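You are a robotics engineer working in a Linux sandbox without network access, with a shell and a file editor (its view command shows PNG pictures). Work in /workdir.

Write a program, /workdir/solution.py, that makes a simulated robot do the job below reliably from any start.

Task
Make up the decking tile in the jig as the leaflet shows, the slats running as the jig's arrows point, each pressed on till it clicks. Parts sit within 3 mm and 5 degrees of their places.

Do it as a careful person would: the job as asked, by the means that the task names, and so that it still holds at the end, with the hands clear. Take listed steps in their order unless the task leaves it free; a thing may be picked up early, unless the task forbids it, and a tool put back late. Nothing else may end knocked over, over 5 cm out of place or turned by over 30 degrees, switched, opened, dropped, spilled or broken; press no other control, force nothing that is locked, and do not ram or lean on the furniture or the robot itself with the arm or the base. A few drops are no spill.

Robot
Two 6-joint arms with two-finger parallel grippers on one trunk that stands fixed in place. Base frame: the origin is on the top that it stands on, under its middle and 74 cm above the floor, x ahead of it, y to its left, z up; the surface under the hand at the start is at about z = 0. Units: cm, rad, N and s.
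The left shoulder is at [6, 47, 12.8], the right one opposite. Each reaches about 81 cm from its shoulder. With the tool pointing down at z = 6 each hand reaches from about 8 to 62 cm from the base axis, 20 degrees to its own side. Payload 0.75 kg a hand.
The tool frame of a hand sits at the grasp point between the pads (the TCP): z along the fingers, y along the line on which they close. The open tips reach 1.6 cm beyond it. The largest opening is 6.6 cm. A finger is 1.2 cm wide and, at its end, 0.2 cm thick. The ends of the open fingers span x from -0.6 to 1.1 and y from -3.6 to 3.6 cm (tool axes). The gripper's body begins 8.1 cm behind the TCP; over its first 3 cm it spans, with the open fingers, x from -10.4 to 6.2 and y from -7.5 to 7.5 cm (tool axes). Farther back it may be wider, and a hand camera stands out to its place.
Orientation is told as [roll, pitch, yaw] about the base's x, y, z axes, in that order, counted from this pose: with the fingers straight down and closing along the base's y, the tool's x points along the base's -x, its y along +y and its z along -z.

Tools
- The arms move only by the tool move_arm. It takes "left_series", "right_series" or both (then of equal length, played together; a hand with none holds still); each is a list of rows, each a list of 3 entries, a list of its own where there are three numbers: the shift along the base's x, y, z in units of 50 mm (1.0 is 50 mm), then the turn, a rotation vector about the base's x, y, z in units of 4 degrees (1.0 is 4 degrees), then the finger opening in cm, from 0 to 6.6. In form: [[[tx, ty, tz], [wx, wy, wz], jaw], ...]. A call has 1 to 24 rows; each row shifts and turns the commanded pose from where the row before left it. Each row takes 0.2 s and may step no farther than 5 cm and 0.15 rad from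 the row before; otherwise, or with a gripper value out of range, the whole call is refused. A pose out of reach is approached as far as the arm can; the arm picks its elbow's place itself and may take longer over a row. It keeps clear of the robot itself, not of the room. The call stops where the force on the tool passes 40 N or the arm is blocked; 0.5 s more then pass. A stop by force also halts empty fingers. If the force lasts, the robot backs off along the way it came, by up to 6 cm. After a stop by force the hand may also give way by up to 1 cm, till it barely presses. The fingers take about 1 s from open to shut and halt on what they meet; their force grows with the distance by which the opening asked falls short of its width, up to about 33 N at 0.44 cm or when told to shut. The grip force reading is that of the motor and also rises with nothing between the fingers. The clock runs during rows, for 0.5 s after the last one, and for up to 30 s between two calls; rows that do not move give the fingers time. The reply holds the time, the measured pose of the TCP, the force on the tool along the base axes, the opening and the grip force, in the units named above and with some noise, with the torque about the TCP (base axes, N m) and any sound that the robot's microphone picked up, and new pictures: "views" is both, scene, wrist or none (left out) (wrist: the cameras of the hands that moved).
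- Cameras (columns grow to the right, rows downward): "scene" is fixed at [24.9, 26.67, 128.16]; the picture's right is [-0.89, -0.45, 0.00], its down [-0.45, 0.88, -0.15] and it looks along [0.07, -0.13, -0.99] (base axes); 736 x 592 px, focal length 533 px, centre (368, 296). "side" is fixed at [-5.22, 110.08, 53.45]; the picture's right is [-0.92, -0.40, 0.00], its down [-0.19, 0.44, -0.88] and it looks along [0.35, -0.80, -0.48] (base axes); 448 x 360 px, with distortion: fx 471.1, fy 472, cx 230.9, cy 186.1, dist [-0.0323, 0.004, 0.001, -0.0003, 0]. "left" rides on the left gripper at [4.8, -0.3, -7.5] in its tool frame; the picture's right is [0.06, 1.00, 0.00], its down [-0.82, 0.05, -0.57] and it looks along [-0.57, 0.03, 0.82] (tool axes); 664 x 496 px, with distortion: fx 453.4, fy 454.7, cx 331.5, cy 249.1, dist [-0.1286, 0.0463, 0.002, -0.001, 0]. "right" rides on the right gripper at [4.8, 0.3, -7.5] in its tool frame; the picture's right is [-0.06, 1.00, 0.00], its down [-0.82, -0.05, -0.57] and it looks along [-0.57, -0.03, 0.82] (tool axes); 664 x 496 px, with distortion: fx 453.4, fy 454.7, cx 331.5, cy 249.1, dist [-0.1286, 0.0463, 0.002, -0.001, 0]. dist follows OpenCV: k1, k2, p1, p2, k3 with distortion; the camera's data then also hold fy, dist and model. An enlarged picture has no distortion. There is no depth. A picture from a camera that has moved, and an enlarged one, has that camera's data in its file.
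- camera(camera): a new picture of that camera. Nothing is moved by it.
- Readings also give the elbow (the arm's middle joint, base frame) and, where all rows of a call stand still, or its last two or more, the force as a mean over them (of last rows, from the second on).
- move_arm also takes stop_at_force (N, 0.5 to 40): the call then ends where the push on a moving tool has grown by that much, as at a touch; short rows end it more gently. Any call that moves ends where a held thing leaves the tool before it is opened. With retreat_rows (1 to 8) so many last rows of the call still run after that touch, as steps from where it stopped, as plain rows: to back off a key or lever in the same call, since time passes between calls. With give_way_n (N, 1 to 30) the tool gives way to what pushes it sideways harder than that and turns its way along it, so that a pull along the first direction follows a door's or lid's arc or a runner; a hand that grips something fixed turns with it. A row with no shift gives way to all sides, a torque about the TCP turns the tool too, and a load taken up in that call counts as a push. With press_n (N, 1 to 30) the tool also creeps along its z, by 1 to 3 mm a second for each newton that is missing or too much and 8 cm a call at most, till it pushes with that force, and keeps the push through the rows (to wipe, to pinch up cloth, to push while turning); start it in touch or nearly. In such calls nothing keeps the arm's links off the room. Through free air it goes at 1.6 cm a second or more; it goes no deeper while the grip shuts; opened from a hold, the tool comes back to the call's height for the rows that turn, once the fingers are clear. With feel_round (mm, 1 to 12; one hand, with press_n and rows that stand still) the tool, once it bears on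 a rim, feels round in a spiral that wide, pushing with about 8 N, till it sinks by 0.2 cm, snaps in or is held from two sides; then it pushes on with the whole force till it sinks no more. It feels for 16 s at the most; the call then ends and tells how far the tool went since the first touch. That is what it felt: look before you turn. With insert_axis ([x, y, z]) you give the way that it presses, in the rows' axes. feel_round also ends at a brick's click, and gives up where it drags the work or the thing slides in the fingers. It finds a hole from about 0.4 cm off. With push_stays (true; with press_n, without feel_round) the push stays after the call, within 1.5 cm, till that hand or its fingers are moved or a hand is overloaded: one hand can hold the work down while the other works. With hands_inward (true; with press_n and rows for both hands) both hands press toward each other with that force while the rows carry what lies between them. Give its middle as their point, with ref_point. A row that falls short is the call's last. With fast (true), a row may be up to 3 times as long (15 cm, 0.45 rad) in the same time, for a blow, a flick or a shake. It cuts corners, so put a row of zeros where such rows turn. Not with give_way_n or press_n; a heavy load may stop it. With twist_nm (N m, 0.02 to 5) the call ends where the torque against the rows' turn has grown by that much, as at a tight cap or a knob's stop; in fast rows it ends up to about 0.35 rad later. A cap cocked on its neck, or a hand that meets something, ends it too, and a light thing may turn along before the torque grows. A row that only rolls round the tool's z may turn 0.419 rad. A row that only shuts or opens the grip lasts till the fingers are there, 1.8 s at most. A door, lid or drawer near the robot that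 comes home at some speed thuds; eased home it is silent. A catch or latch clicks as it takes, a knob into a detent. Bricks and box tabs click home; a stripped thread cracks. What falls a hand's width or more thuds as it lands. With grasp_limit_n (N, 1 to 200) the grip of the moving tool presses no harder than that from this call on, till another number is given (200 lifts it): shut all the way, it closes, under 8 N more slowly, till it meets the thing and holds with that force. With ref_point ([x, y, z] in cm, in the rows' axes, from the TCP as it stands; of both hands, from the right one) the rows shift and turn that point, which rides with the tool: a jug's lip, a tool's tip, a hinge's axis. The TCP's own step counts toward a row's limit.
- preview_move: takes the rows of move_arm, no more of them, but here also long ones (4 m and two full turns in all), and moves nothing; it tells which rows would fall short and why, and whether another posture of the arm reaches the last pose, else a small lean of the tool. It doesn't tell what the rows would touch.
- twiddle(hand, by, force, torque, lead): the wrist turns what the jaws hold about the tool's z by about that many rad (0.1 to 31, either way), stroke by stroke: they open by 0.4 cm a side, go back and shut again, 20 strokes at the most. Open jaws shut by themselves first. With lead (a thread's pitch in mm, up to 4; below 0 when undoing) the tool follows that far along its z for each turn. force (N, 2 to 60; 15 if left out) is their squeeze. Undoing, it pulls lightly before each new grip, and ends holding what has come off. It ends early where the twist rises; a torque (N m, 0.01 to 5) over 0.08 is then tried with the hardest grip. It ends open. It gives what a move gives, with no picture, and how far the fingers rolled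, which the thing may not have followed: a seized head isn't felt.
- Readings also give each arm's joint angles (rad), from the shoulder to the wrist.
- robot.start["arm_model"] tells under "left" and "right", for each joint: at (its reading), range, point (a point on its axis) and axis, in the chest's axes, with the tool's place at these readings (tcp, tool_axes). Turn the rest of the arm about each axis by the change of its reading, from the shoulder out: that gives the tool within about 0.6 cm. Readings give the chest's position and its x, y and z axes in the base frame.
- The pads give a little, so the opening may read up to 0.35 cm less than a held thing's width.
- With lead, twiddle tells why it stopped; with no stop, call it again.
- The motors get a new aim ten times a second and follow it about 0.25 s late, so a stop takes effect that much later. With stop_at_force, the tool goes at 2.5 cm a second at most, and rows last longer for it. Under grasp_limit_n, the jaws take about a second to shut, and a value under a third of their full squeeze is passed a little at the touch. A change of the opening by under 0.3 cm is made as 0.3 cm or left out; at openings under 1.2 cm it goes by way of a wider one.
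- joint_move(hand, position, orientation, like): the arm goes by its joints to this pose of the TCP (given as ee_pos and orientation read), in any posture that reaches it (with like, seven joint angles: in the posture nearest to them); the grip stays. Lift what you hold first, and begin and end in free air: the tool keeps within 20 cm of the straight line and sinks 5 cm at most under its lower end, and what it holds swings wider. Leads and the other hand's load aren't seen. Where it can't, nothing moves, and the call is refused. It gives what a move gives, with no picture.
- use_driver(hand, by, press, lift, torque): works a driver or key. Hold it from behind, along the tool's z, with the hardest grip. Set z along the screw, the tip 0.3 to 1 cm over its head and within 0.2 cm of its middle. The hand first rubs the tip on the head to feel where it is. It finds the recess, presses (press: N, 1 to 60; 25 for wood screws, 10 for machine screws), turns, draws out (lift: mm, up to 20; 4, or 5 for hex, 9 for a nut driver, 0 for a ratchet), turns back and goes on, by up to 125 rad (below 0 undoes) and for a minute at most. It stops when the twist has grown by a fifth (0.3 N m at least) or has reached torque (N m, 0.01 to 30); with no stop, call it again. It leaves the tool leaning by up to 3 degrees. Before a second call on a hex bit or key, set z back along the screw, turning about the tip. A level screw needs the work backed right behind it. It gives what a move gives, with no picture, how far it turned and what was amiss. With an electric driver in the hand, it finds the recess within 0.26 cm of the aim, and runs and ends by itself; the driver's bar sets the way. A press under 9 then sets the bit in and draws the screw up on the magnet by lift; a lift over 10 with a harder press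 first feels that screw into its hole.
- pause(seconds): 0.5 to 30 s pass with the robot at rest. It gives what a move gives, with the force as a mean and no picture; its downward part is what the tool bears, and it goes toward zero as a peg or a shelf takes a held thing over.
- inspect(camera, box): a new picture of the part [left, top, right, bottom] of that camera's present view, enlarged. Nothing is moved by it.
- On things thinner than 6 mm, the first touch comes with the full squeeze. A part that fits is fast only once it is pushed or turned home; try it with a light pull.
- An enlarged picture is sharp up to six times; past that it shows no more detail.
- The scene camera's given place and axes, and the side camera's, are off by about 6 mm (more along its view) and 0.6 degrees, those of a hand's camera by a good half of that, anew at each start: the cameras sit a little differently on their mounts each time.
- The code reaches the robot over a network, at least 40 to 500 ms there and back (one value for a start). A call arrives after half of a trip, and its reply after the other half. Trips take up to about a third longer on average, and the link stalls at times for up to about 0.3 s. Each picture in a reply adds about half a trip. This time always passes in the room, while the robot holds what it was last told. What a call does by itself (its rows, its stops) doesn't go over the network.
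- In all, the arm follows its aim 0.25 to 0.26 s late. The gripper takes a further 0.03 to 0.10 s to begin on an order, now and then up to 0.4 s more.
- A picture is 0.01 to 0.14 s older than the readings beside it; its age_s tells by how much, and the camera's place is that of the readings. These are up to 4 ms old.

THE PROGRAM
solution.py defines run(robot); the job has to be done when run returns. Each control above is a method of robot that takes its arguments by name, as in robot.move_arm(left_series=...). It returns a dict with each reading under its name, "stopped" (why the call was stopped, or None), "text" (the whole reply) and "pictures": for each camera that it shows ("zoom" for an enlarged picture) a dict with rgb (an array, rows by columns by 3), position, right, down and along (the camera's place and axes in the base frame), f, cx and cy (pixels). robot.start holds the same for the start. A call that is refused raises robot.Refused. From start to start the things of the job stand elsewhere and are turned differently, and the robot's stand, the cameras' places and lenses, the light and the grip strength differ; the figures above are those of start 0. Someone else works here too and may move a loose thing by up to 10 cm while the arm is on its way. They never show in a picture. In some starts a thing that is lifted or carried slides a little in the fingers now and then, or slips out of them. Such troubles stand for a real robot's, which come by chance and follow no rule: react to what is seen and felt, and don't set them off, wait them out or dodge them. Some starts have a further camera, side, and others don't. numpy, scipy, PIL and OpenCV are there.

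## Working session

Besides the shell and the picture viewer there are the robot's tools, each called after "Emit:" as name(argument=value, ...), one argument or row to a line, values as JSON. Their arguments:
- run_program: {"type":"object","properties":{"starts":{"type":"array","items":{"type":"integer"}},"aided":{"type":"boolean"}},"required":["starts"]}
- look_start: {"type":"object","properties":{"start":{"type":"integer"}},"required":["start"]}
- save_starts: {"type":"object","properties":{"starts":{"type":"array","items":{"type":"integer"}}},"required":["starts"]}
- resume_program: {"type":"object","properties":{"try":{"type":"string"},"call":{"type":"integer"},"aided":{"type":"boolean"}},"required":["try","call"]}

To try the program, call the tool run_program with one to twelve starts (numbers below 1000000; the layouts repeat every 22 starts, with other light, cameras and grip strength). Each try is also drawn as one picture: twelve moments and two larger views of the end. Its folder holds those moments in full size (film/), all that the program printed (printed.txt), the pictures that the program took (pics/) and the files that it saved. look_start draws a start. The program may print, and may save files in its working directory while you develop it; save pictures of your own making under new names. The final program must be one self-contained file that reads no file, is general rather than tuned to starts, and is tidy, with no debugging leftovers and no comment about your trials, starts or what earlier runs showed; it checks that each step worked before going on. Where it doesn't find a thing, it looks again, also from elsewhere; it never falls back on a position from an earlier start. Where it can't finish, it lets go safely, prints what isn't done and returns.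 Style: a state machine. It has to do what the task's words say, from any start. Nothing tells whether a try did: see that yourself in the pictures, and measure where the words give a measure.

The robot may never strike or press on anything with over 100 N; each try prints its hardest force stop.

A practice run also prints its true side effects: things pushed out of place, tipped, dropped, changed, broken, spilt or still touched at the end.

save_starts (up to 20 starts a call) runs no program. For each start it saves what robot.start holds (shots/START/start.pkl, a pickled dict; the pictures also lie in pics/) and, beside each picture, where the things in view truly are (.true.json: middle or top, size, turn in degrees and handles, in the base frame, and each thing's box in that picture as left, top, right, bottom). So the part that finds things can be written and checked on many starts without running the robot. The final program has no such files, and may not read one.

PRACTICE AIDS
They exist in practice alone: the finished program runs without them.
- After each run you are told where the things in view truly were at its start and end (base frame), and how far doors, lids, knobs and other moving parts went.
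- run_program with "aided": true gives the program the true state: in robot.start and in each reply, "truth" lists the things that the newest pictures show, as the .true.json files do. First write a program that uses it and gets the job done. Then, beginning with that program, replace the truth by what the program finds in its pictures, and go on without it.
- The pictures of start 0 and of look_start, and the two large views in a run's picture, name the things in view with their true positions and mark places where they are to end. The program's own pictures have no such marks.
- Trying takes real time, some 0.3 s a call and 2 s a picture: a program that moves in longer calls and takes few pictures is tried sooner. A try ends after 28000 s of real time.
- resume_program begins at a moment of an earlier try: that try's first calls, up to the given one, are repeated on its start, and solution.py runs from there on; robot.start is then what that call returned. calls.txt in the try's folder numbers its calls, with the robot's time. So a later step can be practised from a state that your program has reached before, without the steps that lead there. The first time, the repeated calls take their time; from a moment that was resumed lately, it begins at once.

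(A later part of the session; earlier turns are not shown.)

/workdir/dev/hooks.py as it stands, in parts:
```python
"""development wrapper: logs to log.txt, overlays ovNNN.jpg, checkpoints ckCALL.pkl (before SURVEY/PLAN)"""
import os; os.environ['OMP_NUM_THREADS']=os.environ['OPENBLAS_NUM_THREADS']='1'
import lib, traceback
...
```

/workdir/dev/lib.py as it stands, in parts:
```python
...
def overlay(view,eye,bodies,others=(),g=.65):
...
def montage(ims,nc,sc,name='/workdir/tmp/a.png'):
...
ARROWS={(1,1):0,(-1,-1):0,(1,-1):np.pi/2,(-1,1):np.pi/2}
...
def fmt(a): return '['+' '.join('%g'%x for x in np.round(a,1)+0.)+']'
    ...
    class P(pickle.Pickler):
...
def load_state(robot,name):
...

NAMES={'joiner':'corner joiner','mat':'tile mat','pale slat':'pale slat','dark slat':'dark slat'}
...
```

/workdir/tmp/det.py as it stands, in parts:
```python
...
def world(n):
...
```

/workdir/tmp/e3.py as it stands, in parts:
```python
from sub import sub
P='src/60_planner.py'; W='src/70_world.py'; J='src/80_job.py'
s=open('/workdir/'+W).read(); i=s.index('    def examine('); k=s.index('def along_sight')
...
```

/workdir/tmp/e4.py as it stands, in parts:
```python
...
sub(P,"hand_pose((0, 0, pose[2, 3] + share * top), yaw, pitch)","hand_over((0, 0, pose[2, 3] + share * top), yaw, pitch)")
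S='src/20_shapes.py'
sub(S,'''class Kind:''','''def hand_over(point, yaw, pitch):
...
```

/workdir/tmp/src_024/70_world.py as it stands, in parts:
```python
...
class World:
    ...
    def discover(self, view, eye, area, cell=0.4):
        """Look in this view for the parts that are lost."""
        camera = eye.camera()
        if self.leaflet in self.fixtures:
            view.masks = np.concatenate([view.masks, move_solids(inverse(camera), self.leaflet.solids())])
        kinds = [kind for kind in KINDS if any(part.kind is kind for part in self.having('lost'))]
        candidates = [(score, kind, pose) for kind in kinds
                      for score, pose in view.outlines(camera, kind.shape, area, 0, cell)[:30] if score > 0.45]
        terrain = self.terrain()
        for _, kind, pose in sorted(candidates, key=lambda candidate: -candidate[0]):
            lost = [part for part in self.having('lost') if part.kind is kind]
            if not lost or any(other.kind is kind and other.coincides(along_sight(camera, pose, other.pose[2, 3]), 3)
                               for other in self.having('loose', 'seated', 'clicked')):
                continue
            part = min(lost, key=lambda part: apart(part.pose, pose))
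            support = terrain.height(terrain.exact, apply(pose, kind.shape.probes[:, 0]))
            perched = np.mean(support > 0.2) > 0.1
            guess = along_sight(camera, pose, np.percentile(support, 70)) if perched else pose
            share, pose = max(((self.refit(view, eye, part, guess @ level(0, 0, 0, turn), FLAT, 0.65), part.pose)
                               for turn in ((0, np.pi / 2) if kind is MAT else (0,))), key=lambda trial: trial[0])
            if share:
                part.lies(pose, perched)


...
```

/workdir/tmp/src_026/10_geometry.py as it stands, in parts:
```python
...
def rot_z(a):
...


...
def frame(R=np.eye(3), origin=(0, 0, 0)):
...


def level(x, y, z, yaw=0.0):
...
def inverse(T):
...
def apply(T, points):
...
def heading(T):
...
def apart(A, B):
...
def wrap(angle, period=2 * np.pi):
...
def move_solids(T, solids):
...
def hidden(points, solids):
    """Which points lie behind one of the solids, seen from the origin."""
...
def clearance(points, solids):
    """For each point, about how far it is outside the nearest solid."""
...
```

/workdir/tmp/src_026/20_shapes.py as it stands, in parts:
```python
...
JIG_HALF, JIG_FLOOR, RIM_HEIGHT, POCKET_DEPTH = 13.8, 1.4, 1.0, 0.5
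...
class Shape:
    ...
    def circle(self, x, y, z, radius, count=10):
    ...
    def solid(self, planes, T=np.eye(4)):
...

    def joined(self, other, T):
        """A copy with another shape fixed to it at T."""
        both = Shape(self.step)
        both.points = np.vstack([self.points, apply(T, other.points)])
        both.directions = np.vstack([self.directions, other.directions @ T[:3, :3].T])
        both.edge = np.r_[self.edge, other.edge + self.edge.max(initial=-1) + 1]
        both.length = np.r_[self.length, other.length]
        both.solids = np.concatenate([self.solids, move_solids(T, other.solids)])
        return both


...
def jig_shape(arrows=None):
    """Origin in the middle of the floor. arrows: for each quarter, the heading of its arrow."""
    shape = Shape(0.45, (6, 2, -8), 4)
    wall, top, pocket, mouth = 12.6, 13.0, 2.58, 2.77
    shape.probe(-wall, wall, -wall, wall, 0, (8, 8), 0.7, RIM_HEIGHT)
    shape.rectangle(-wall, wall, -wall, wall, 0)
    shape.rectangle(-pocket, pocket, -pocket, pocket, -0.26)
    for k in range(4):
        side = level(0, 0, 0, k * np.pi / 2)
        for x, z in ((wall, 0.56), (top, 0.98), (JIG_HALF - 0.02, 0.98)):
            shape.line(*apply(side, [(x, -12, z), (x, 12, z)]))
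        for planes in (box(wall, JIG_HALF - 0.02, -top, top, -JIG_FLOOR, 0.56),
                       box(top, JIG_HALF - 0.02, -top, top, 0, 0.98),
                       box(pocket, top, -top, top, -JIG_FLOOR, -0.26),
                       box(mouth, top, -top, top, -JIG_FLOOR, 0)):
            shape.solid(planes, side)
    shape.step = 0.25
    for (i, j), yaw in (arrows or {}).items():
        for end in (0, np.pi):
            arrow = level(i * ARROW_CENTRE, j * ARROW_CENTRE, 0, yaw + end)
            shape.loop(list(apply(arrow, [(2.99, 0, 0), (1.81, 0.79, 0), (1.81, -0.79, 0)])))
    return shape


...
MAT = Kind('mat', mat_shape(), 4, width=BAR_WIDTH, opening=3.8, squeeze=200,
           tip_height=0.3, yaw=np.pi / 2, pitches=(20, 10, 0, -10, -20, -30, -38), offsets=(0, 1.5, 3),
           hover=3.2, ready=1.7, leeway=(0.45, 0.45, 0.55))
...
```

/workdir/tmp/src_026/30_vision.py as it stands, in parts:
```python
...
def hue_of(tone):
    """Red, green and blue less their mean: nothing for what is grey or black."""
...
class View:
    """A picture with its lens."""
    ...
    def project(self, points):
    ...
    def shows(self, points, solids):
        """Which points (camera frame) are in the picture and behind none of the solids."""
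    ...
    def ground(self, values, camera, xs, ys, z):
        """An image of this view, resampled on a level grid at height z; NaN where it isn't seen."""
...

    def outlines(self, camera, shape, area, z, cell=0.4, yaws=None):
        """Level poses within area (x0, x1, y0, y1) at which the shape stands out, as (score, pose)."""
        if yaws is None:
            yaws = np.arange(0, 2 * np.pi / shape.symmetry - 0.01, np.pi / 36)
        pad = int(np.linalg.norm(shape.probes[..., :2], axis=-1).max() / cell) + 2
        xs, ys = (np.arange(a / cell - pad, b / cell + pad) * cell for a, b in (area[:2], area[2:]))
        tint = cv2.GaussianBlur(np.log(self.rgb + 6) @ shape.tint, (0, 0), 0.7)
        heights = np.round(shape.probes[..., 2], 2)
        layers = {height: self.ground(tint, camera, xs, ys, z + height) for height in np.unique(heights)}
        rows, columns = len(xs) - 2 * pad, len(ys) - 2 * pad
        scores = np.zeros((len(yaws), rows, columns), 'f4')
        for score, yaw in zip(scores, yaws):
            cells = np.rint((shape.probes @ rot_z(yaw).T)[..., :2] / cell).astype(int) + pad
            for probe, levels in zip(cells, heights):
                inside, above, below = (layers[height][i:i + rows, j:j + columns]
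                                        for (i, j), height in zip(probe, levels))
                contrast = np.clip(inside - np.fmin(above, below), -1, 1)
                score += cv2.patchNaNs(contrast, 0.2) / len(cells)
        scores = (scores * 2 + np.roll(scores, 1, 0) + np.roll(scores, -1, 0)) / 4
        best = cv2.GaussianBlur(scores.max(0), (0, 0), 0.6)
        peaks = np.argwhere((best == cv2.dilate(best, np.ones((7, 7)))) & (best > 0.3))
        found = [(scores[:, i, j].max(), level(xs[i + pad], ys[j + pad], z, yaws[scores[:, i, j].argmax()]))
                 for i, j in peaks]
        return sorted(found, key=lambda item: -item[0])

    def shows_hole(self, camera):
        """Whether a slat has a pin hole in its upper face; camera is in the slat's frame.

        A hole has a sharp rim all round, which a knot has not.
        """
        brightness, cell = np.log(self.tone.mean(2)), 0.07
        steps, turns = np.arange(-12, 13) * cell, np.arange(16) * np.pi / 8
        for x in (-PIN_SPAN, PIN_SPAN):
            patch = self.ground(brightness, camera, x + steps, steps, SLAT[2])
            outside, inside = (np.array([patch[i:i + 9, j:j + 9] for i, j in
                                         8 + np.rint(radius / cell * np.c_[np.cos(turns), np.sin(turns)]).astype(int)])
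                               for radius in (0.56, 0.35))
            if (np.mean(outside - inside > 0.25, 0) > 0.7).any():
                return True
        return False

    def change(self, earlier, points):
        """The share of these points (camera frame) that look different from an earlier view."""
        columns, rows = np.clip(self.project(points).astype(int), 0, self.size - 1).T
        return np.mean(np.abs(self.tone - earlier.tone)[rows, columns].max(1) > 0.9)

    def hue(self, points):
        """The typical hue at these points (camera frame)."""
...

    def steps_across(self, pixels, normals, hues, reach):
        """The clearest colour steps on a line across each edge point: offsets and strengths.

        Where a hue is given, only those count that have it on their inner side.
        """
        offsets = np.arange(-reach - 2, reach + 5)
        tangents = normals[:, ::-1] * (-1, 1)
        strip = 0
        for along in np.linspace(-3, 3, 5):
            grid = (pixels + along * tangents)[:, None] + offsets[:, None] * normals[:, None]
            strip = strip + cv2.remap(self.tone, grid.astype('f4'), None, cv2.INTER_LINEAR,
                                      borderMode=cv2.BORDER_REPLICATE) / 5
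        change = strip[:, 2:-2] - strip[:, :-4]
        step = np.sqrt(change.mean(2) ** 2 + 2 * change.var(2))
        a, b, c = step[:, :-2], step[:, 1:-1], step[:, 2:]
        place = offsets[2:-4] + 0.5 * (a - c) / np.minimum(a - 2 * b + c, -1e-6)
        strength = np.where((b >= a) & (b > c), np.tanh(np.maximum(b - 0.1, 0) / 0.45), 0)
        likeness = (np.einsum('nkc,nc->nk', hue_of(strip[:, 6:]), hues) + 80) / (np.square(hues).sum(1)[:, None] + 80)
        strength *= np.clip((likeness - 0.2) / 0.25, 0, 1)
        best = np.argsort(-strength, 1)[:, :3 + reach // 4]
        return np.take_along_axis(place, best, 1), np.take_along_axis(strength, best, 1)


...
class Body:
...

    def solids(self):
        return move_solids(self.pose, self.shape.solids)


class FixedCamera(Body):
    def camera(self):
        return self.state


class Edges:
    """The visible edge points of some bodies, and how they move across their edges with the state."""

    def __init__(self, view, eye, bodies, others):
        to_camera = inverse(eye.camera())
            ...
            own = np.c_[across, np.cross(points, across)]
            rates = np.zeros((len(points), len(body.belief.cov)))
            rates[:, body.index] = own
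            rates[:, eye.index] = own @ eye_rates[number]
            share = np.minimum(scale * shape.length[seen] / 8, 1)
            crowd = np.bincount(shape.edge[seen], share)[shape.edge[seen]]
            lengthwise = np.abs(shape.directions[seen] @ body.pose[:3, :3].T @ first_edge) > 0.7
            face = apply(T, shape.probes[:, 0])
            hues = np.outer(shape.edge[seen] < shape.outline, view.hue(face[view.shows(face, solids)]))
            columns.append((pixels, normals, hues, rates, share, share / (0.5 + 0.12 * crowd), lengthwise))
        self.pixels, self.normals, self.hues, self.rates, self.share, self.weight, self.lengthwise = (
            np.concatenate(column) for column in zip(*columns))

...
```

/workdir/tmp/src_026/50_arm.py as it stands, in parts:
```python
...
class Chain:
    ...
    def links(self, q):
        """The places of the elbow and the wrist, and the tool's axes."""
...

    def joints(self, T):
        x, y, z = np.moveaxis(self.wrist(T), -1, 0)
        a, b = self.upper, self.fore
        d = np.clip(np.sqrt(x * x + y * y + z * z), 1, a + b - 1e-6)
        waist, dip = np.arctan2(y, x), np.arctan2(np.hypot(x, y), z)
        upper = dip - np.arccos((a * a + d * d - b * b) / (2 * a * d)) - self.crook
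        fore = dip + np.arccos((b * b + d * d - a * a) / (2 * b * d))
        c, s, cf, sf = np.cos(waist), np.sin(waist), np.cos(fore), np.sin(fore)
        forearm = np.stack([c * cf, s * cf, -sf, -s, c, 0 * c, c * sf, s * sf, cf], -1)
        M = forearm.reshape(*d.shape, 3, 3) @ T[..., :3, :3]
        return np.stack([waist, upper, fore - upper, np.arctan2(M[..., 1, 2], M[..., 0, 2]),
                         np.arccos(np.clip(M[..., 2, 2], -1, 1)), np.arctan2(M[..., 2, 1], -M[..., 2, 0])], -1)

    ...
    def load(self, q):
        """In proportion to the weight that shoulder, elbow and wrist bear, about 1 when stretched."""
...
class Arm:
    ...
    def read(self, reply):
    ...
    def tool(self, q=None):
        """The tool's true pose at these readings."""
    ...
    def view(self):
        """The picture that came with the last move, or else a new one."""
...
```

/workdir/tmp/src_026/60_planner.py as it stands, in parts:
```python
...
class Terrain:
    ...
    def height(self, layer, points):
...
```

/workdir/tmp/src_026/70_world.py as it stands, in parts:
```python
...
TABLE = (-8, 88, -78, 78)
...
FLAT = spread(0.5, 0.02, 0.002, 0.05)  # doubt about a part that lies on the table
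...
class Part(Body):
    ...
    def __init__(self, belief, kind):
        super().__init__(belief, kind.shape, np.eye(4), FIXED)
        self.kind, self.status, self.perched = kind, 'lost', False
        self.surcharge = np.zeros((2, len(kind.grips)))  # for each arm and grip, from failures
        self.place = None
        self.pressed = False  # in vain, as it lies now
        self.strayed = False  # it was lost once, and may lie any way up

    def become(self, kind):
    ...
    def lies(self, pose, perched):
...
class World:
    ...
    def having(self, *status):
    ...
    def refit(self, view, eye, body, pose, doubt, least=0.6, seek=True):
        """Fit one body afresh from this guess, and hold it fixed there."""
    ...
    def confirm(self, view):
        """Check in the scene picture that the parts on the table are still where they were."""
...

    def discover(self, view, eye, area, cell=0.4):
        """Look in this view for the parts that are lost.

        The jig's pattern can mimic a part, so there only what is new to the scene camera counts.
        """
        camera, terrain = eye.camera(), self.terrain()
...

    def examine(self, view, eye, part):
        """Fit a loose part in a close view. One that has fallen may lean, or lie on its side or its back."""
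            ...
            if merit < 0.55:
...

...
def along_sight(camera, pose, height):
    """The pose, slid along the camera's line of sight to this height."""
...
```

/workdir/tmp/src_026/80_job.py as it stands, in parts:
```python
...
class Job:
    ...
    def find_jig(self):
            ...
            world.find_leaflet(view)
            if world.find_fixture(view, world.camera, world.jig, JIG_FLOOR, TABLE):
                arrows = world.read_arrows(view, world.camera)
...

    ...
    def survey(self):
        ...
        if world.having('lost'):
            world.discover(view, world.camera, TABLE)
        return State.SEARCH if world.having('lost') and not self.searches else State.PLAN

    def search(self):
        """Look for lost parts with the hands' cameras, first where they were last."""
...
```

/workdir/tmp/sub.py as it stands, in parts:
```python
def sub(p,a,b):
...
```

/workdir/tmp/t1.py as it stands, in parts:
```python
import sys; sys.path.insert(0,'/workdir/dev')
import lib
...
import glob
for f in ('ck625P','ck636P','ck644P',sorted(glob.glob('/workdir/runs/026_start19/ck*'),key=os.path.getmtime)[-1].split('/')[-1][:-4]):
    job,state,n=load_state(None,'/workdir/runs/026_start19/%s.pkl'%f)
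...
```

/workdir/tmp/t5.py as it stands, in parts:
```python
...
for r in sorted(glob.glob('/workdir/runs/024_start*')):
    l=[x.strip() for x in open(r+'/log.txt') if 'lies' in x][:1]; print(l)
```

```bash
cd /workdir/tmp && cat sub.py && cat > e1.py <<'E'
from sub import sub
import re
s=open('/workdir/src/30_vision.py').read()
old=s[s.index("    def outlines(self"):s.index("    def shows_hole")]
new='''    def sweep(self, image, camera, marks, judge, area, z, cell, yaws):
        """The level poses within area (x0, x1, y0, y1) that score best, as (score, pose).

        marks are groups of points, and judge scores a group from the image's values there.
        """
        pad = int(np.linalg.norm(marks[..., :2], axis=-1).max() / cell) + 2
        xs, ys = (np.arange(a / cell - pad, b / cell + pad) * cell for a, b in (area[:2], area[2:]))
        heights = np.round(marks[..., 2], 2)
        layers = {height: self.ground(image, camera, xs, ys, z + height) for height in np.unique(heights)}
        rows, columns = len(xs) - 2 * pad, len(ys) - 2 * pad
        scores = np.zeros((len(yaws), rows, columns), 'f4')
        for score, yaw in zip(scores, yaws):
            cells = np.rint((marks @ rot_z(yaw).T)[..., :2] / cell).astype(int) + pad
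            for mark, levels in zip(cells, heights):
                score += judge(*(layers[height][i:i + rows, j:j + columns] for (i, j), height in zip(mark, levels)))
        scores = (scores * 2 + np.roll(scores, 1, 0) + np.roll(scores, -1, 0)) / (4 * len(marks))
        best = cv2.GaussianBlur(scores.max(0), (0, 0), 0.6)
        peaks = np.argwhere((best == cv2.dilate(best, np.ones((7, 7)))) & (best > 0.1))
        found = [(scores[:, i, j].max(), level(xs[i + pad], ys[j + pad], z, yaws[scores[:, i, j].argmax()]))
                 for i, j in peaks]
        return sorted(found, key=lambda item: -item[0])

    def outlines(self, camera, shape, area, z, cell=0.4, yaws=None):
        """Where the shape stands out from what is round it."""
        def contrast(inside, above, below):
            return cv2.patchNaNs(np.clip(inside - np.fmin(above, below), -1, 1), 0.2)

        tint = cv2.GaussianBlur(np.log(self.rgb + 6) @ shape.tint, (0, 0), 0.7)
        return self.sweep(tint, camera, shape.probes, contrast, area, z, cell, shape.yaws() if yaws is None else yaws)

    def arrivals(self, earlier, tone, camera, shape, area, z):
        """Where the shape covers what has taken on this tone since an earlier view, and little of another tone."""
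        changed = np.clip(np.linalg.norm(self.tone - earlier.tone, axis=-1) - 0.4, 0, 1)
        off = self.tone - tone.astype('f4')
        unlike = np.clip(np.sqrt(0.35 * off.mean(2) ** 2 + 6 * off.var(2)) - 0.6, 0, 1)
        return self.sweep(changed * (1 - unlike) - 0.7 * unlike, camera, shape.face()[:, None],
                          lambda value: cv2.patchNaNs(value.copy(), 0), area, z, 0.4, shape.yaws())

'''
s=s.replace(old,new)
old=s[s.index("    def change(self"):s.index("    def steps_across")]
new='''    def tone_at(self, points):
        """The typical tone at these points (camera frame)."""
        columns, rows = np.clip(self.project(points).astype(int), 0, self.size - 1).T
        return np.median(self.tone[rows, columns], 0) if len(points) else np.zeros(3)

'''
s=s.replace(old,new).replace("view.hue(face[view.shows(face, solids)]))","hue_of(view.tone_at(face[view.shows(face, solids)])))")
open('/workdir/src/30_vision.py','w').write(s)

sub('src/20_shapes.py','''    def joined(self, other, T):''','''    def yaws(self):
        return np.arange(0, 2 * np.pi / self.symmetry - 0.01, np.pi / 36)

    def face(self):
        """Points all over the upper face."""
        steps = np.arange(-10, 11) * 0.58
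        grid = np.array([(x, y, self.probes[0, 0, 2] - 0.05) for x in steps for y in steps])
        return grid[clearance(grid, self.solids) < 0]

    def joined(self, other, T):''')
sub('src/20_shapes.py','''        for planes in (box(wall, JIG_HALF - 0.02, -top, top, -JIG_FLOOR, 0.56),
                       box(top, JIG_HALF - 0.02, -top, top, 0, 0.98),''','''        for planes in (box(wall, rim, -rim, rim, -JIG_FLOOR, 0.56),
                       box(top, rim, -rim, rim, 0, 0.98),''')
sub('src/20_shapes.py',"wall, top, pocket, mouth = 12.6, 13.0, 2.58, 2.77","wall, top, rim, pocket, mouth = 12.6, 13.0, JIG_HALF - 0.02, 2.58, 2.77")
sub('src/20_shapes.py',"(JIG_HALF - 0.02, 0.98)):","(rim, 0.98)):")
sub('src/20_shapes.py','''            shape.solid(planes, side)
''','''            shape.solid(planes, side)
    shape.solid(box(-16, 16, -1.1, 1.1, -JIG_FLOOR, 0.4 - JIG_FLOOR))  # the tabs that hold it to the table
''')
sub('src/50_arm.py','''    def joints(self, T):
        """The readings at''','''    def solids(self):
        """Boxes round the links."""
        elbow, wrist, _ = self.chain.links(self.q)
        ends = [self.chain.shoulder * (1, 1, 0), self.chain.shoulder, elbow, wrist, self.tool()[:3, 3]]
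        solids = []
        for a, b, half in zip(ends, ends[1:], (9, 7, 6, 9)):
            axes = np.linalg.svd((b - a)[None])[2].T
            length = np.linalg.norm(b - a) / 2 + 3
            solids.append(move_solids(frame(axes, (a + b) / 2), box(-length, length, -half, half, -half, half)))
        return np.array(solids)

    def joints(self, T):
        """The readings at''')

s=open('/workdir/src/70_world.py').read()
old=s[s.index("    def discover(self"):s.index("    def examine")]
new='''    def sought(self):
        """The kinds of the lost parts, and the ways they may have landed."""
        lost = self.having('lost')
        sides = [part.kind.on_side for part in lost if part.strayed and part.kind.on_side]
        return list(dict.fromkeys([part.kind for part in lost] + sides))

    def claim(self, kind, pose):
        """The lost part that a find of this kind is taken for, if any."""
        lost = [part for part in self.having('lost') if part.kind is kind.upright]
        return min(lost, key=lambda part: apart(part.pose, pose), default=None)

    def try_as(self, view, eye, part, kind, guess):
        """Fit a lost part as this kind from a level guess: (how well it was found, pose)."""
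        part.shape = kind.shape
        trials = [(self.refit(view, eye, part, guess @ level(0, 0, 0, turn), FLAT, 0.4), part.pose)
                  for turn in ((0, np.pi / 2) if kind is MAT else (0,))]
        part.shape = part.kind.shape
        return max(trials, key=lambda trial: trial[0])

    def discover(self, view, eye, area, cell=0.4):
        """Look in this view for lost parts that lie clear on the table."""
        camera, terrain = eye.camera(), self.terrain()
        arms = move_solids(inverse(camera), np.concatenate([arm.solids() for arm in self.arms if arm is not eye]))
        if self.leaflet in self.fixtures:
            view.masks = np.concatenate([view.masks, move_solids(inverse(camera), self.leaflet.solids())])
        candidates = [(score, kind, pose) for kind in self.sought()
                      for score, pose in view.outlines(camera, kind.shape, area, 0, cell)[:30] if score > 0.45]
        for _, kind, guess in sorted(candidates, key=lambda candidate: -candidate[0]):
            part, face = self.claim(kind, guess), apply(guess, kind.shape.probes[:, 0])
            if (part is None or np.mean(terrain.height(terrain.exact, face) > 0.5) > 0.1
                    or np.mean(hidden(apply(inverse(camera), face), arms)) > 0.7):
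                continue
            share, pose = self.try_as(view, eye, part, kind, guess)
            if share > 0.65:
                part.become(kind)
                part.lies(pose, False)
                part.tone = view.tone_at(apply(inverse(camera), face)) if part.tone is None else part.tone
                terrain = self.terrain()

    def discover_fallen(self, view):
        """Look for a lost part on and against other things, by what is new in the scene picture."""
        camera, terrain, masks = self.camera.camera(), self.terrain(), view.masks
        known = np.concatenate([body.solids() for body in self.arms + self.having('loose')])
        view.masks = np.concatenate([masks, move_solids(inverse(camera), known)])
        tones = {part.kind: part.tone for part in self.having('lost') if part.tone is not None}
        candidates = [(score * len(kind.shape.face()), kind, pose) for kind in self.sought() if kind.upright in tones
                      for score, pose in view.arrivals(self.tidy, tones[kind.upright], camera, kind.shape, TABLE, 2)[:1]]
        view.masks = masks
        if candidates:
            _, kind, guess = max(candidates, key=lambda candidate: candidate[0])
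            guess = along_sight(camera, guess, np.percentile(terrain.height(terrain.exact, apply(guess, kind.shape.face())), 75))
            part = self.claim(kind, guess)
            share, pose = self.try_as(view, self.camera, part, kind, guess)
            part.become(kind)
            part.lies(pose if share > 0.6 else guess, True)

'''
s=s.replace(old,new)
s=s.replace('''        self.place = None
        self.pressed''','''        self.place = None
        self.tone = None  # of its upper face in the scene picture
        self.pressed''')
open('/workdir/src/70_world.py','w').write(s)
sub('src/80_job.py','''            world.discover(view, world.camera, TABLE)
''','''            world.discover(view, world.camera, TABLE)
        if world.having('lost'):
            world.discover_fallen(view)
''')
sub('src/80_job.py',"world.jig, JIG_FLOOR, TABLE):","world.jig, JIG_FLOOR, TABLE, np.radians(np.arange(-45, 45, 5))):")
E
python e1.py; cd ..; grep -n "outlines(" src/*.py; grep -n "\.hue(\|\.change(" src/*.py dev/*.py
cat > tmp/fall.py <<'E'
"""replay the surveys after drops; usage: fall.py RUNGLOB"""
import sys,json,re; sys.path.insert(0,'/workdir/dev')
import os; os.environ['OMP_NUM_THREADS']=os.environ['OPENBLAS_NUM_THREADS']='1'
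import lib
from lib import *
from PIL import Image
def pic(f):
    d=json.load(open(f[:-3]+'json')); d['rgb']=np.array(Image.open(f).convert('RGB')); return d
def fresh(j):
    w=j.world; w.jig.shape=jig_shape(ARROWS)
    for p in w.parts: p.shape=p.kind.shape
    for p in w.having('clicked'): p.place.base.shape=p.place.base.shape.joined(p.shape,p.place.offset)
ims=[]
for run in sorted(glob.glob('/workdir/runs/'+sys.argv[1])):
    L=open(run+'/log.txt').read(); scenes=sorted(glob.glob(run+'/pics/*_scene.png'))
    surveys=[int(x) for x in re.findall(r'^SURVEY #(\d+)',L,re.M)]; plans=sorted(int(f.split('ck')[-1][:-5]) for f in glob.glob(run+'/ck*P.pkl'))
    j0,_,_=load_state(None,run+'/ck%dP.pkl'%plans[0]); v0=j0.world.tidy
    tones=[v0.tone_at(apply(inverse(j0.world.camera.camera())@p.pose,p.kind.shape.probes[:,0])) for p in j0.world.parts]
    for m in re.finditer(r'DROP (\S+) .*?\nSURVEY #(\d+)',L,re.S):
        n=int(m[2]); k=surveys.index(n); f=scenes[3+k]
        if not [x for x in plans if x>n]: continue
        j,_,_=load_state(None,run+'/ck%dS.pkl'%n); jp,_,_=load_state(None,run+'/ck%dP.pkl'%min(x for x in plans if x>n)); w=j.world; fresh(j)
        for a,b in zip(w.arms,jp.world.arms): a.q=b.q
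        for p,t in zip(w.parts,tones): p.tone=t
        tr=max((a.reply for a in jp.world.arms),key=lambda r:r['time_s'])['truth']; tr=tr['things'] if isinstance(tr,dict) else tr
        v=View(pic(f)); p=w.having('lost')[0]; t=time.time(); w.confirm(v); w.discover(v,w.camera,TABLE); how='clear'
        if w.having('lost'): w.discover_fallen(v); how='fallen'
        t=time.time()-t
        if p.status=='lost': print(run[-11:],m[1],'LOST'); continue
        c=apply(p.pose,(0,0,1.1 if p.kind is MAT else .9)); tt=min((x for x in tr if x['name']==NAMES[p.kind.name]),key=lambda x:np.linalg.norm((x['centre']-c)*(1,1,.5)))
        e=np.r_[c-tt['centre'],np.degrees(wrap(heading(p.pose)-np.radians(tt['yaw']),2*np.pi/p.kind.shape.symmetry))]
        if how=='fallen' or np.abs(e[:2]).max()>.5 or abs(e[3])>5:
            print(run[-11:],n,m[1],how,'SIDE' if p.kind is not p.kind.upright else '',fmt(tt['centre']),'err',fmt(e),'%.1fs'%t)
            im=overlay(v,w.camera,[p]); u=v.project(apply(inverse(w.camera.camera()),c)).astype(int); im=np.pad(im,((80,80),(80,80),(0,0)))
            im=(255*(v.rgb/255.)**.65).astype('u1'); im=np.pad(im,((80,80),(80,80),(0,0)))[u[1]+20:u[1]+140,u[0]:u[0]+160]; im=cv2.resize(im,None,fx=4,fy=4)
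            for x in v.project(apply(inverse(w.camera.camera())@p.pose,p.kind.shape.probes[:,:2].mean(1))): cv2.circle(im,(int((x[0]-u[0]+80.5)*4),int((x[1]-u[1]+60.5)*4)),4,(0,255,0),-1)
            cv2.putText(im,run[-3:]+' %d'%n,(5,40),0,1.3,(255,255,0),3); ims.append(im)
if ims: montage(ims,5,.42)
E
python tmp/fall.py '026*'
```

```text
def sub(p,a,b):
    p='/workdir/'+p; s=open(p).read(); assert s.count(a)==1,(p,a,s.count(a)); open(p,'w').write(s.replace(a,b))
src/30_vision.py:72:    def outlines(self, camera, shape, area, z, cell=0.4, yaws=None):
src/70_world.py:99:        for _, pose in view.outlines(eye.camera(), body.shape, area, height, 0.6, yaws)[:3]:
src/70_world.py:190:                      for score, pose in view.outlines(camera, kind.shape, area, 0, cell)[:30] if score > 0.45]
026_start10 39 joiner0 fallen  [44.6 14.2 2.3] err [-0.6 0.2 0 -0.7] 1.8s
026_start10 128 mat1 fallen  [29.6 13.9 4.7] err [-1 0 -0.8 -0.2] 2.4s
026_start12 60 mat1 clear  [51.8 46.3 1.1] err [-0.6 0.5 0 0.2] 0.6s
026_start12 135 mat4 fallen  [43.6 3.8 4] err [0.2 0.5 -1.6 0.4] 1.4s
026_start12 262 pale8 clear SIDE [42.3 14.6 4.2] err [17.2 10.5 -3.3 80.9] 1.1s
026_start12 410 dark11 clear  [36.3 -24.1 0.9] err [-1 12.1 0 36] 0.5s
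026_start12 464 dark13 clear SIDE [36.3 -24.1 0.9] err [-2.6 0.6 0 -0.6] 0.5s
026_start13 153 pale6 fallen  [34.3 0.4 4.3] err [1 -0.3 -0.6 -0.9] 2.0s
026_start13 213 pale8 clear  [29.5 -25.2 0.9] err [0.6 -0.4 0 -0.7] 0.7s
026_start13 265 pale7 fallen  [45.2 -5.1 3] err [0.7 -0.9 0.3 -7.7] 2.1s
026_start13 339 pale5 fallen  [43.8 16.3 3.9] err [1 -0.1 -0.2 0.2] 2.0s
026_start13 363 dark9 clear SIDE [42.5 -28.1 0.9] err [-1.6 -0.3 0 0.1] 0.7s
026_start13 392 dark10 clear  [36 -8.6 2.2] err [0.9 -0.3 -1.3 -2.6] 0.6s
026_start13 467 dark12 clear  [21.5 -2.3 0.9] err [0.5 -0.3 0 -0.6] 0.6s
026_start13 493 dark13 clear  [14.4 -2 1.9] err [0.6 -0.1 -1 0.7] 0.6s
026_start13 570 dark16 clear  [33.8 -18.4 0.9] err [0.6 -0.5 0 0.2] 0.6s
026_start13 663 dark12 clear  [21 0.5 0.9] err [0.5 -0.3 0 0] 0.6s
026_start13 679 dark14 fallen  [40 4.2 5.6] err [0.7 -0.3 0 -0.5] 1.7s
026_start15 73 mat2 clear  [35.4 28.8 2.6] err [1 -0.2 -1.5 0.1] 0.6s
026_start15 113 mat3 fallen  [31.6 4 3.3] err [0.6 -0.4 -0.8 -2.6] 2.5s
026_start15 537 dark13 clear SIDE [4 -10 0.9] err [0.4 1.6 0 -0.6] 0.6s
026_start17 217 pale6 clear SIDE [66.8 -37.2 0.9] err [-1.7 0.3 0 1.2] 0.6s
026_start17 384 dark10 fallen  [38.8 -15.4 2.9] err [0.1 0 0.4 -8.4] 1.4s
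026_start17 502 dark15 fallen  [32.3 -17.7 3.3] err [1.1 -0.7 -2.4 -8.9] 1.3s
026_start19 65 mat1 fallen  [25.9 28.9 2.4] err [0.8 0.4 -1.3 0.9] 2.9s
026_start19 99 mat2 fallen  [41.1 26 2.9] err [1.3 -0.1 -1.8 6.8] 2.4s
026_start19 129 mat3 fallen  [41.3 25.6 3] err [1.4 -0.1 -1.9 8.8] 2.8s
026_start19 313 dark10 clear SIDE [61.5 -28 0.9] err [-1.5 0.8 0 4.9] 0.6s
026_start19 407 dark12 fallen SIDE [29.8 3.9 3.8] err [5.7 -4.4 0.8 9.9] 1.7s
026_start19 dark16 LOST
/026_start7 72 mat2 fallen  [36.5 34.8 1.1] err [-1.6 -1.7 1.4 12.5] 3.7s
/026_start7 123 mat4 fallen  [29.8 14.3 4.7] err [0.3 -0.1 -0.8 0.6] 3.0s
/026_start9 38 joiner0 clear  [53.4 28 0.9] err [-0.1 0.8 0 -4] 0.5s
/026_start9 288 pale6 fallen  [31.8 -6 2.7] err [0.2 0.2 -0.4 2.7] 1.7s
/026_start9 367 pale8 clear  [28.1 -30 0.9] err [0.7 0.1 0 1.1] 0.5s
/026_start9 504 dark15 clear  [31.5 -15.8 0.9] err [0.5 0.2 0 1.1] 0.5s
/026_start9 567 dark16 clear SIDE [70.5 -24.8 0.9] err [13.5 -8.1 0 53.7] 1.0s
```

```bash
cd /workdir/tmp && cat > e1.py <<'E'
from sub import sub
s=open('/workdir/src/70_world.py').read()
old=s[s.index("    def sought(self"):s.index("    def try_as")]
s=s.replace(old,'')
open('/workdir/src/70_world.py','w').write(s)
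sub('src/70_world.py','''for kind in self.sought()
                      for score, pose in view.outlines''','''for kind in {part.kind for part in self.having('lost')}
                      for score, pose in view.outlines''')
sub('src/70_world.py','''            part, face = self.claim(kind, guess), apply(guess, kind.shape.probes[:, 0])
            if (part is None or np.mean''','''            lost = [part for part in self.having('lost') if part.kind is kind]
            face = apply(guess, kind.shape.probes[:, 0])
            if (not lost or np.mean''')
sub('src/70_world.py','''            share, pose = self.try_as(view, eye, part, kind, guess)
            if share > 0.65:
                part.become(kind)
''','''            part = min(lost, key=lambda part: apart(part.pose, guess))
            share, pose = self.try_as(view, eye, part, guess)
            if share > 0.65:
''')
s=open('/workdir/src/70_world.py').read()
old=s[s.index("    def try_as(self"):s.index("    def discover(self")]
s=s.replace(old,'''    def try_as(self, view, eye, part, guess):
        """Fit a lost part from a level guess: (how well it was found, pose)."""
        return max(((self.refit(view, eye, part, guess @ level(0, 0, 0, turn), FLAT, 0.4), part.pose)
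                    for turn in ((0, np.pi / 2) if part.kind is MAT else (0,))), key=lambda trial: trial[0])

''')
old=s[s.index("    def discover_fallen(self"):s.index("    def examine(self")]
s=s.replace(old,'''    def discover_fallen(self, view, part):
        """Look for a lost part on and against other things, by what is new in the scene picture."""
        camera, terrain, masks = self.camera.camera(), self.terrain(), view.masks
        known = np.concatenate([body.solids() for body in self.arms + self.having('loose')])
        view.masks = np.concatenate([masks, move_solids(inverse(camera), known)])
        finds = [(score * len(kind.shape.face()), kind, pose) for kind in (part.kind, part.kind.on_side) if kind
                 for score, pose in view.arrivals(self.tidy, part.tone, camera, kind.shape, TABLE, 2)[:1]]
        view.masks = masks
        if finds:
            _, kind, guess = max(finds, key=lambda find: find[0])
            guess = along_sight(camera, guess, np.percentile(terrain.height(terrain.exact, apply(guess, kind.shape.face())), 75))
            part.become(kind)
            share, pose = self.try_as(view, self.camera, part, guess)
            part.lies(pose if share > 0.6 else guess, True)

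''')
open('/workdir/src/70_world.py','w').write(s)
sub('src/80_job.py','''        if world.having('lost'):
            world.discover_fallen(view)
''','''        for part in world.having('lost'):
            if part.tone is not None:
                world.discover_fallen(view, part)
''')
sub('tmp/fall.py',"w.discover_fallen(v)","w.discover_fallen(v,p)")
sub('tmp/fall.py',"np.abs(e[:2]).max()>.5","np.abs(e[:3]).max()>1.1")
E
python e1.py; cd ..; python tmp/fall.py '026*'
```

```text
026_start10 39 joiner0 fallen  [44.6 14.2 2.3] err [-0.6 0.2 0 -0.7] 2.0s
026_start10 128 mat1 fallen  [29.6 13.9 4.7] err [-1 0 -0.8 -0.2] 2.5s
026_start12 135 mat4 fallen  [43.6 3.8 4] err [0.2 0.5 -1.6 0.4] 1.5s
026_start12 262 pale8 fallen  [42.3 14.6 4.2] err [-0.4 0.3 -0.5 0.1] 1.5s
026_start12 410 dark11 clear  [36.3 -24.1 0.9] err [-1 12.1 0 36] 0.4s
026_start12 464 dark13 fallen  [42.4 7.8 5.6] err [-0.5 0.4 -0.1 0.1] 1.1s
026_start13 153 pale6 fallen  [34.3 0.4 4.3] err [1 -0.3 -0.6 -0.9] 1.5s
026_start13 265 pale7 fallen  [45.2 -5.1 3] err [0.7 -0.9 0.3 -7.7] 1.4s
026_start13 339 pale5 fallen  [43.8 16.3 3.9] err [1 -0.1 -0.2 0.2] 1.3s
026_start13 363 dark9 fallen  [31.3 -0.4 3.9] err [0.7 -0.3 -0.2 0.2] 1.3s
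026_start13 392 dark10 clear  [36 -8.6 2.2] err [0.9 -0.3 -1.3 -2.6] 0.4s
026_start13 679 dark14 fallen  [40 4.2 5.6] err [0.7 -0.3 0 -0.5] 1.0s
026_start15 73 mat2 clear  [35.4 28.8 2.6] err [1 -0.2 -1.5 0.1] 0.7s
026_start15 113 mat3 fallen  [31.6 4 3.3] err [0.6 -0.4 -0.8 -2.6] 2.6s
026_start15 537 dark13 fallen  [44.3 22.2 3.9] err [0.4 -0.2 -0.2 1.1] 1.0s
026_start17 132 mat1 clear  [19.4 18 2.4] err [0.3 -0.3 -1.3 1.2] 0.6s
026_start17 217 pale6 fallen  [43.1 -13.5 3.4] err [0.4 -0.9 0.3 -1.7] 1.4s
026_start17 384 dark10 fallen  [38.8 -15.4 2.9] err [0.1 0 0.4 -8.4] 1.1s
026_start17 502 dark15 fallen  [32.3 -17.7 3.3] err [1.1 -0.7 -2.4 -8.9] 1.0s
026_start19 65 mat1 fallen  [25.9 28.9 2.4] err [0.8 0.4 -1.3 0.9] 3.4s
026_start19 99 mat2 fallen  [41.1 26 2.9] err [1.3 -0.1 -1.8 6.8] 2.7s
026_start19 129 mat3 fallen  [41.3 25.6 3] err [1.4 -0.1 -1.9 8.8] 2.9s
026_start19 313 dark10 fallen  [22.4 -7 1.9] err [-0.7 -0.4 -1 1.5] 1.2s
026_start19 407 dark12 fallen SIDE [29.8 3.9 3.8] err [5.7 -4.4 0.8 9.9] 1.1s
026_start19 dark16 LOST
/026_start7 72 mat2 fallen  [36.5 34.8 1.1] err [-1.6 -1.7 1.4 12.5] 3.7s
/026_start7 123 mat4 fallen  [29.8 14.3 4.7] err [0.3 -0.1 -0.8 0.6] 3.0s
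/026_start9 288 pale6 fallen  [31.8 -6 2.7] err [0.2 0.2 -0.4 2.7] 1.3s
/026_start9 567 dark16 fallen  [31.3 -0.4 3.8] err [-2.5 1.9 1.8 29.2] 1.1s
```

View /workdir/tmp/a.png

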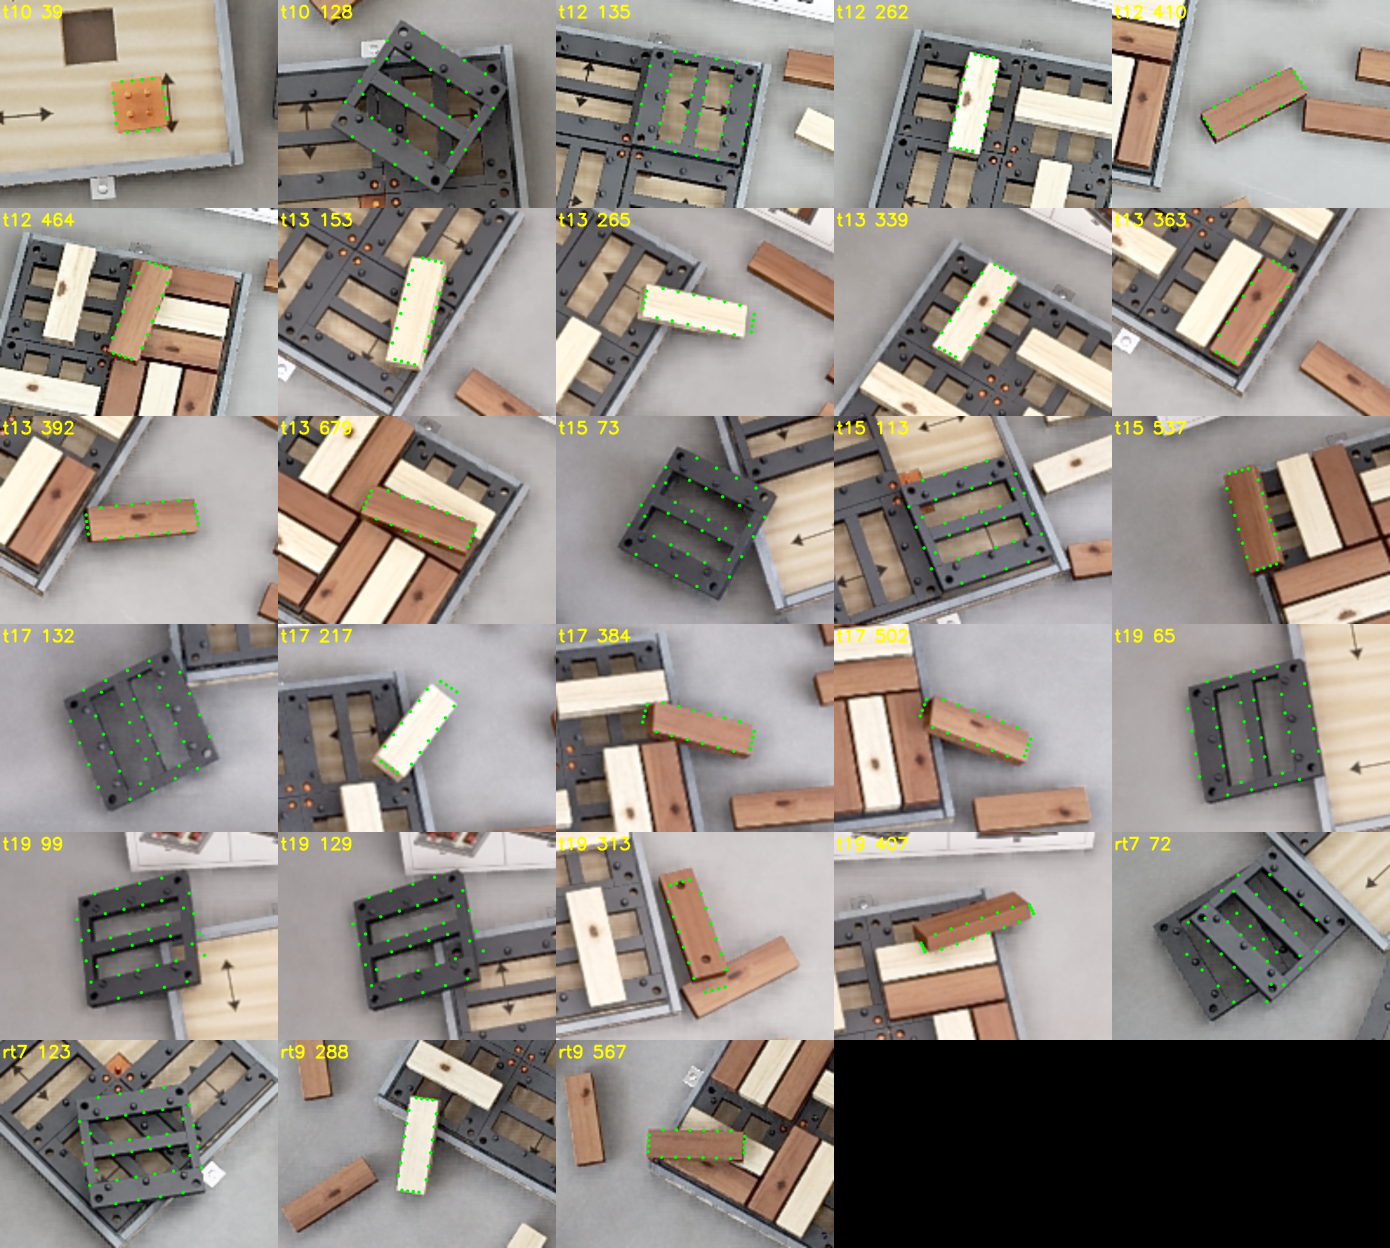

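```bash
cd /workdir && cat > tmp/t2.py <<'E'
import sys; sys.argv=['x','none']; exec(open('/workdir/tmp/fall.py').read().split('ims=[]')[0])
ims=[]
for run,n in (('026_start19',621),('026_start19',407),('026_start7',72)):
    run='/workdir/runs/'+run; L=open(run+'/log.txt').read(); scenes=sorted(glob.glob(run+'/pics/*_scene.png'))
    surveys=[int(x) for x in re.findall(r'^SURVEY #(\d+)',L,re.M)]; plans=sorted(int(f.split('ck')[-1][:-5]) for f in glob.glob(run+'/ck*P.pkl'))
    j0,_,_=load_state(None,run+'/ck%dP.pkl'%plans[0]); v0=j0.world.tidy
    tones=[v0.tone_at(apply(inverse(j0.world.camera.camera())@p.pose,p.kind.shape.probes[:,0])) for p in j0.world.parts]
    j,_,_=load_state(None,run+'/ck%dS.pkl'%n); w=j.world; v=View(pic(scenes[3+surveys.index(n)])); p=w.having('lost')[0]; tone=tones[w.parts.index(p)]
    u=v.project(apply(inverse(w.camera.camera()),p.pose[:3,3])).astype(int); cut=lambda a:a[u[1]-45:u[1]+45,u[0]-60:u[0]+60]
    changed=np.clip(np.linalg.norm(v.tone-w.tidy.tone,axis=-1)-.4,0,1); off=v.tone-tone.astype('f4')
    unlike=np.clip(np.sqrt(.35*off.mean(2)**2+6*off.var(2))-.6,0,1); print(tone,v.tone[u[1],u[0]])
    r=v.tone/np.linalg.norm(v.tone,axis=-1,keepdims=True)-tone/np.linalg.norm(tone); b=np.log(v.tone.mean(2)/tone.mean())
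    un2=np.clip(np.sqrt(np.square(r).sum(-1)/.045**2+np.square(b/np.where(b<0,.22,.13)))-.6,0,1)
    g=lambda a:np.repeat((cut(a)*255).astype('u1')[...,None],3,2)
    ims+=[cv2.resize(x,(664,496)) for x in (cut(v.rgb).astype('u1'),g(changed),g(unlike),g(un2))]
montage(ims,4,.45)
E
python tmp/t2.py
```

```text
[14.46 12.31 10.84] [12.46  9.78  7.91]
[13.17 10.41  9.04] [11.18  8.45  6.95]
[8.   8.13 8.39] [9.29 9.53 9.89]
```

View /workdir/tmp/a.png

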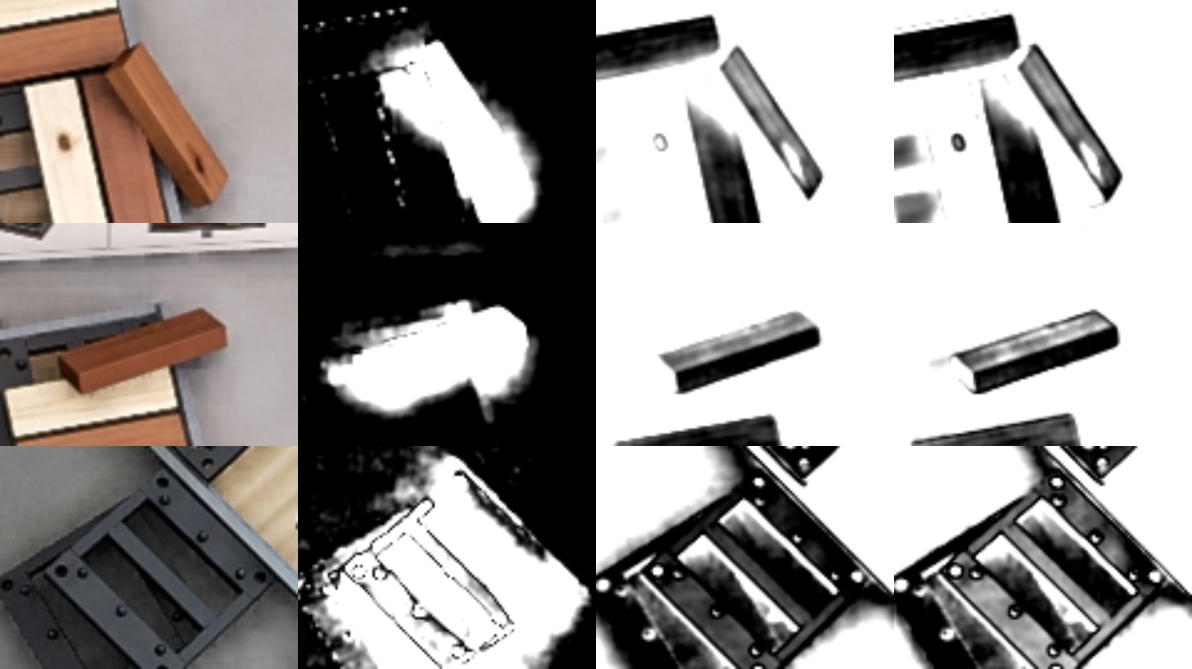

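```bash
cd /workdir/tmp && cat > e1.py <<'E'
from sub import sub
sub('src/30_vision.py','''        off = self.tone - tone.astype('f4')
        unlike = np.clip(np.sqrt(0.35 * off.mean(2) ** 2 + 6 * off.var(2)) - 0.6, 0, 1)
''','''        vivid = np.linalg.norm(hue_of(tone))
        unlike = np.hypot(np.linalg.norm(hue_of(self.tone) - hue_of(tone), axis=-1) / (12 + 0.35 * vivid),
                          (self.tone - tone).mean(2) / (1.7 + 0.025 * vivid))
        unlike = np.clip(unlike - 0.6, 0, 1).astype('f4')
''')
E
python e1.py; cd ..; python tmp/fall.py '026*' | cut -c1-110
```

```text
026_start10 39 joiner0 fallen  [44.6 14.2 2.3] err [-0.6 0.2 0 0.9] 2.1s
026_start10 128 mat1 fallen  [29.6 13.9 4.7] err [-1 0 -0.8 -0.2] 2.5s
026_start12 135 mat4 fallen  [43.6 3.8 4] err [0.2 0.5 -1.6 0.4] 1.5s
026_start12 262 pale8 fallen  [42.3 14.6 4.2] err [-0.4 0.3 -0.5 0.1] 1.5s
026_start12 410 dark11 clear  [36.3 -24.1 0.9] err [-1 12.1 0 36] 0.4s
026_start12 464 dark13 fallen  [42.4 7.8 5.6] err [-0.5 0.4 -0.1 0.1] 1.1s
026_start13 153 pale6 fallen  [34.3 0.4 4.3] err [1 -0.3 -0.6 -0.9] 1.6s
026_start13 265 pale7 fallen  [45.2 -5.1 3] err [0.7 -0.9 0.3 -7.7] 1.5s
026_start13 339 pale5 fallen  [43.8 16.3 3.9] err [1 -0.1 -0.2 0.3] 1.4s
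026_start13 363 dark9 fallen  [31.3 -0.4 3.9] err [0.7 -0.3 -0.2 0.2] 1.3s
026_start13 392 dark10 clear  [36 -8.6 2.2] err [0.9 -0.3 -1.3 -2.6] 0.4s
026_start13 679 dark14 fallen  [40 4.2 5.6] err [0.2 1.4 0 -10] 1.0s
026_start15 73 mat2 clear  [35.4 28.8 2.6] err [1 -0.2 -1.5 0.1] 0.7s
026_start15 113 mat3 fallen  [31.6 4 3.3] err [0.6 -0.4 -0.8 -2.6] 2.8s
026_start15 537 dark13 fallen  [44.3 22.2 3.9] err [0.4 -0.2 -0.2 1.1] 1.1s
026_start17 132 mat1 clear  [19.4 18 2.4] err [0.3 -0.3 -1.3 1.2] 0.6s
026_start17 217 pale6 fallen  [43.1 -13.5 3.4] err [0.4 -0.9 0.3 -1.7] 1.4s
026_start17 384 dark10 fallen  [38.8 -15.4 2.9] err [0.1 0 0.4 -8.4] 1.2s
026_start17 502 dark15 fallen  [32.3 -17.7 3.3] err [1.1 -0.8 -2.4 -9] 1.0s
026_start19 65 mat1 fallen  [25.9 28.9 2.4] err [0.8 0.4 -1.3 0.9] 3.4s
026_start19 99 mat2 fallen  [41.1 26 2.9] err [1.3 -0.1 -1.8 6.8] 2.8s
026_start19 129 mat3 fallen  [41.3 25.6 3] err [1.4 -0.1 -1.9 8.8] 2.8s
026_start19 313 dark10 fallen  [22.4 -7 1.9] err [0.5 -0.3 -1 2.1] 1.2s
026_start19 407 dark12 fallen  [29.8 3.9 3.8] err [7.6 -4.5 -0.1 8.2] 1.1s
026_start19 621 dark16 fallen  [22.6 -4 4.2] err [0.4 -0.1 -0.9 -6.3] 1.0s
/026_start7 72 mat2 fallen  [36.5 34.8 1.1] err [-1.6 -1.7 1.4 12.5] 3.6s
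/026_start7 123 mat4 fallen  [29.8 14.3 4.7] err [0.3 -0.1 -0.8 0.6] 3.0s
/026_start9 288 pale6 fallen  [31.8 -6 2.7] err [0.2 0.2 -0.4 2.7] 1.2s
/026_start9 567 dark16 fallen  [31.3 -0.4 3.8] err [-2.5 1.9 1.8 29.2] 1.0s
```

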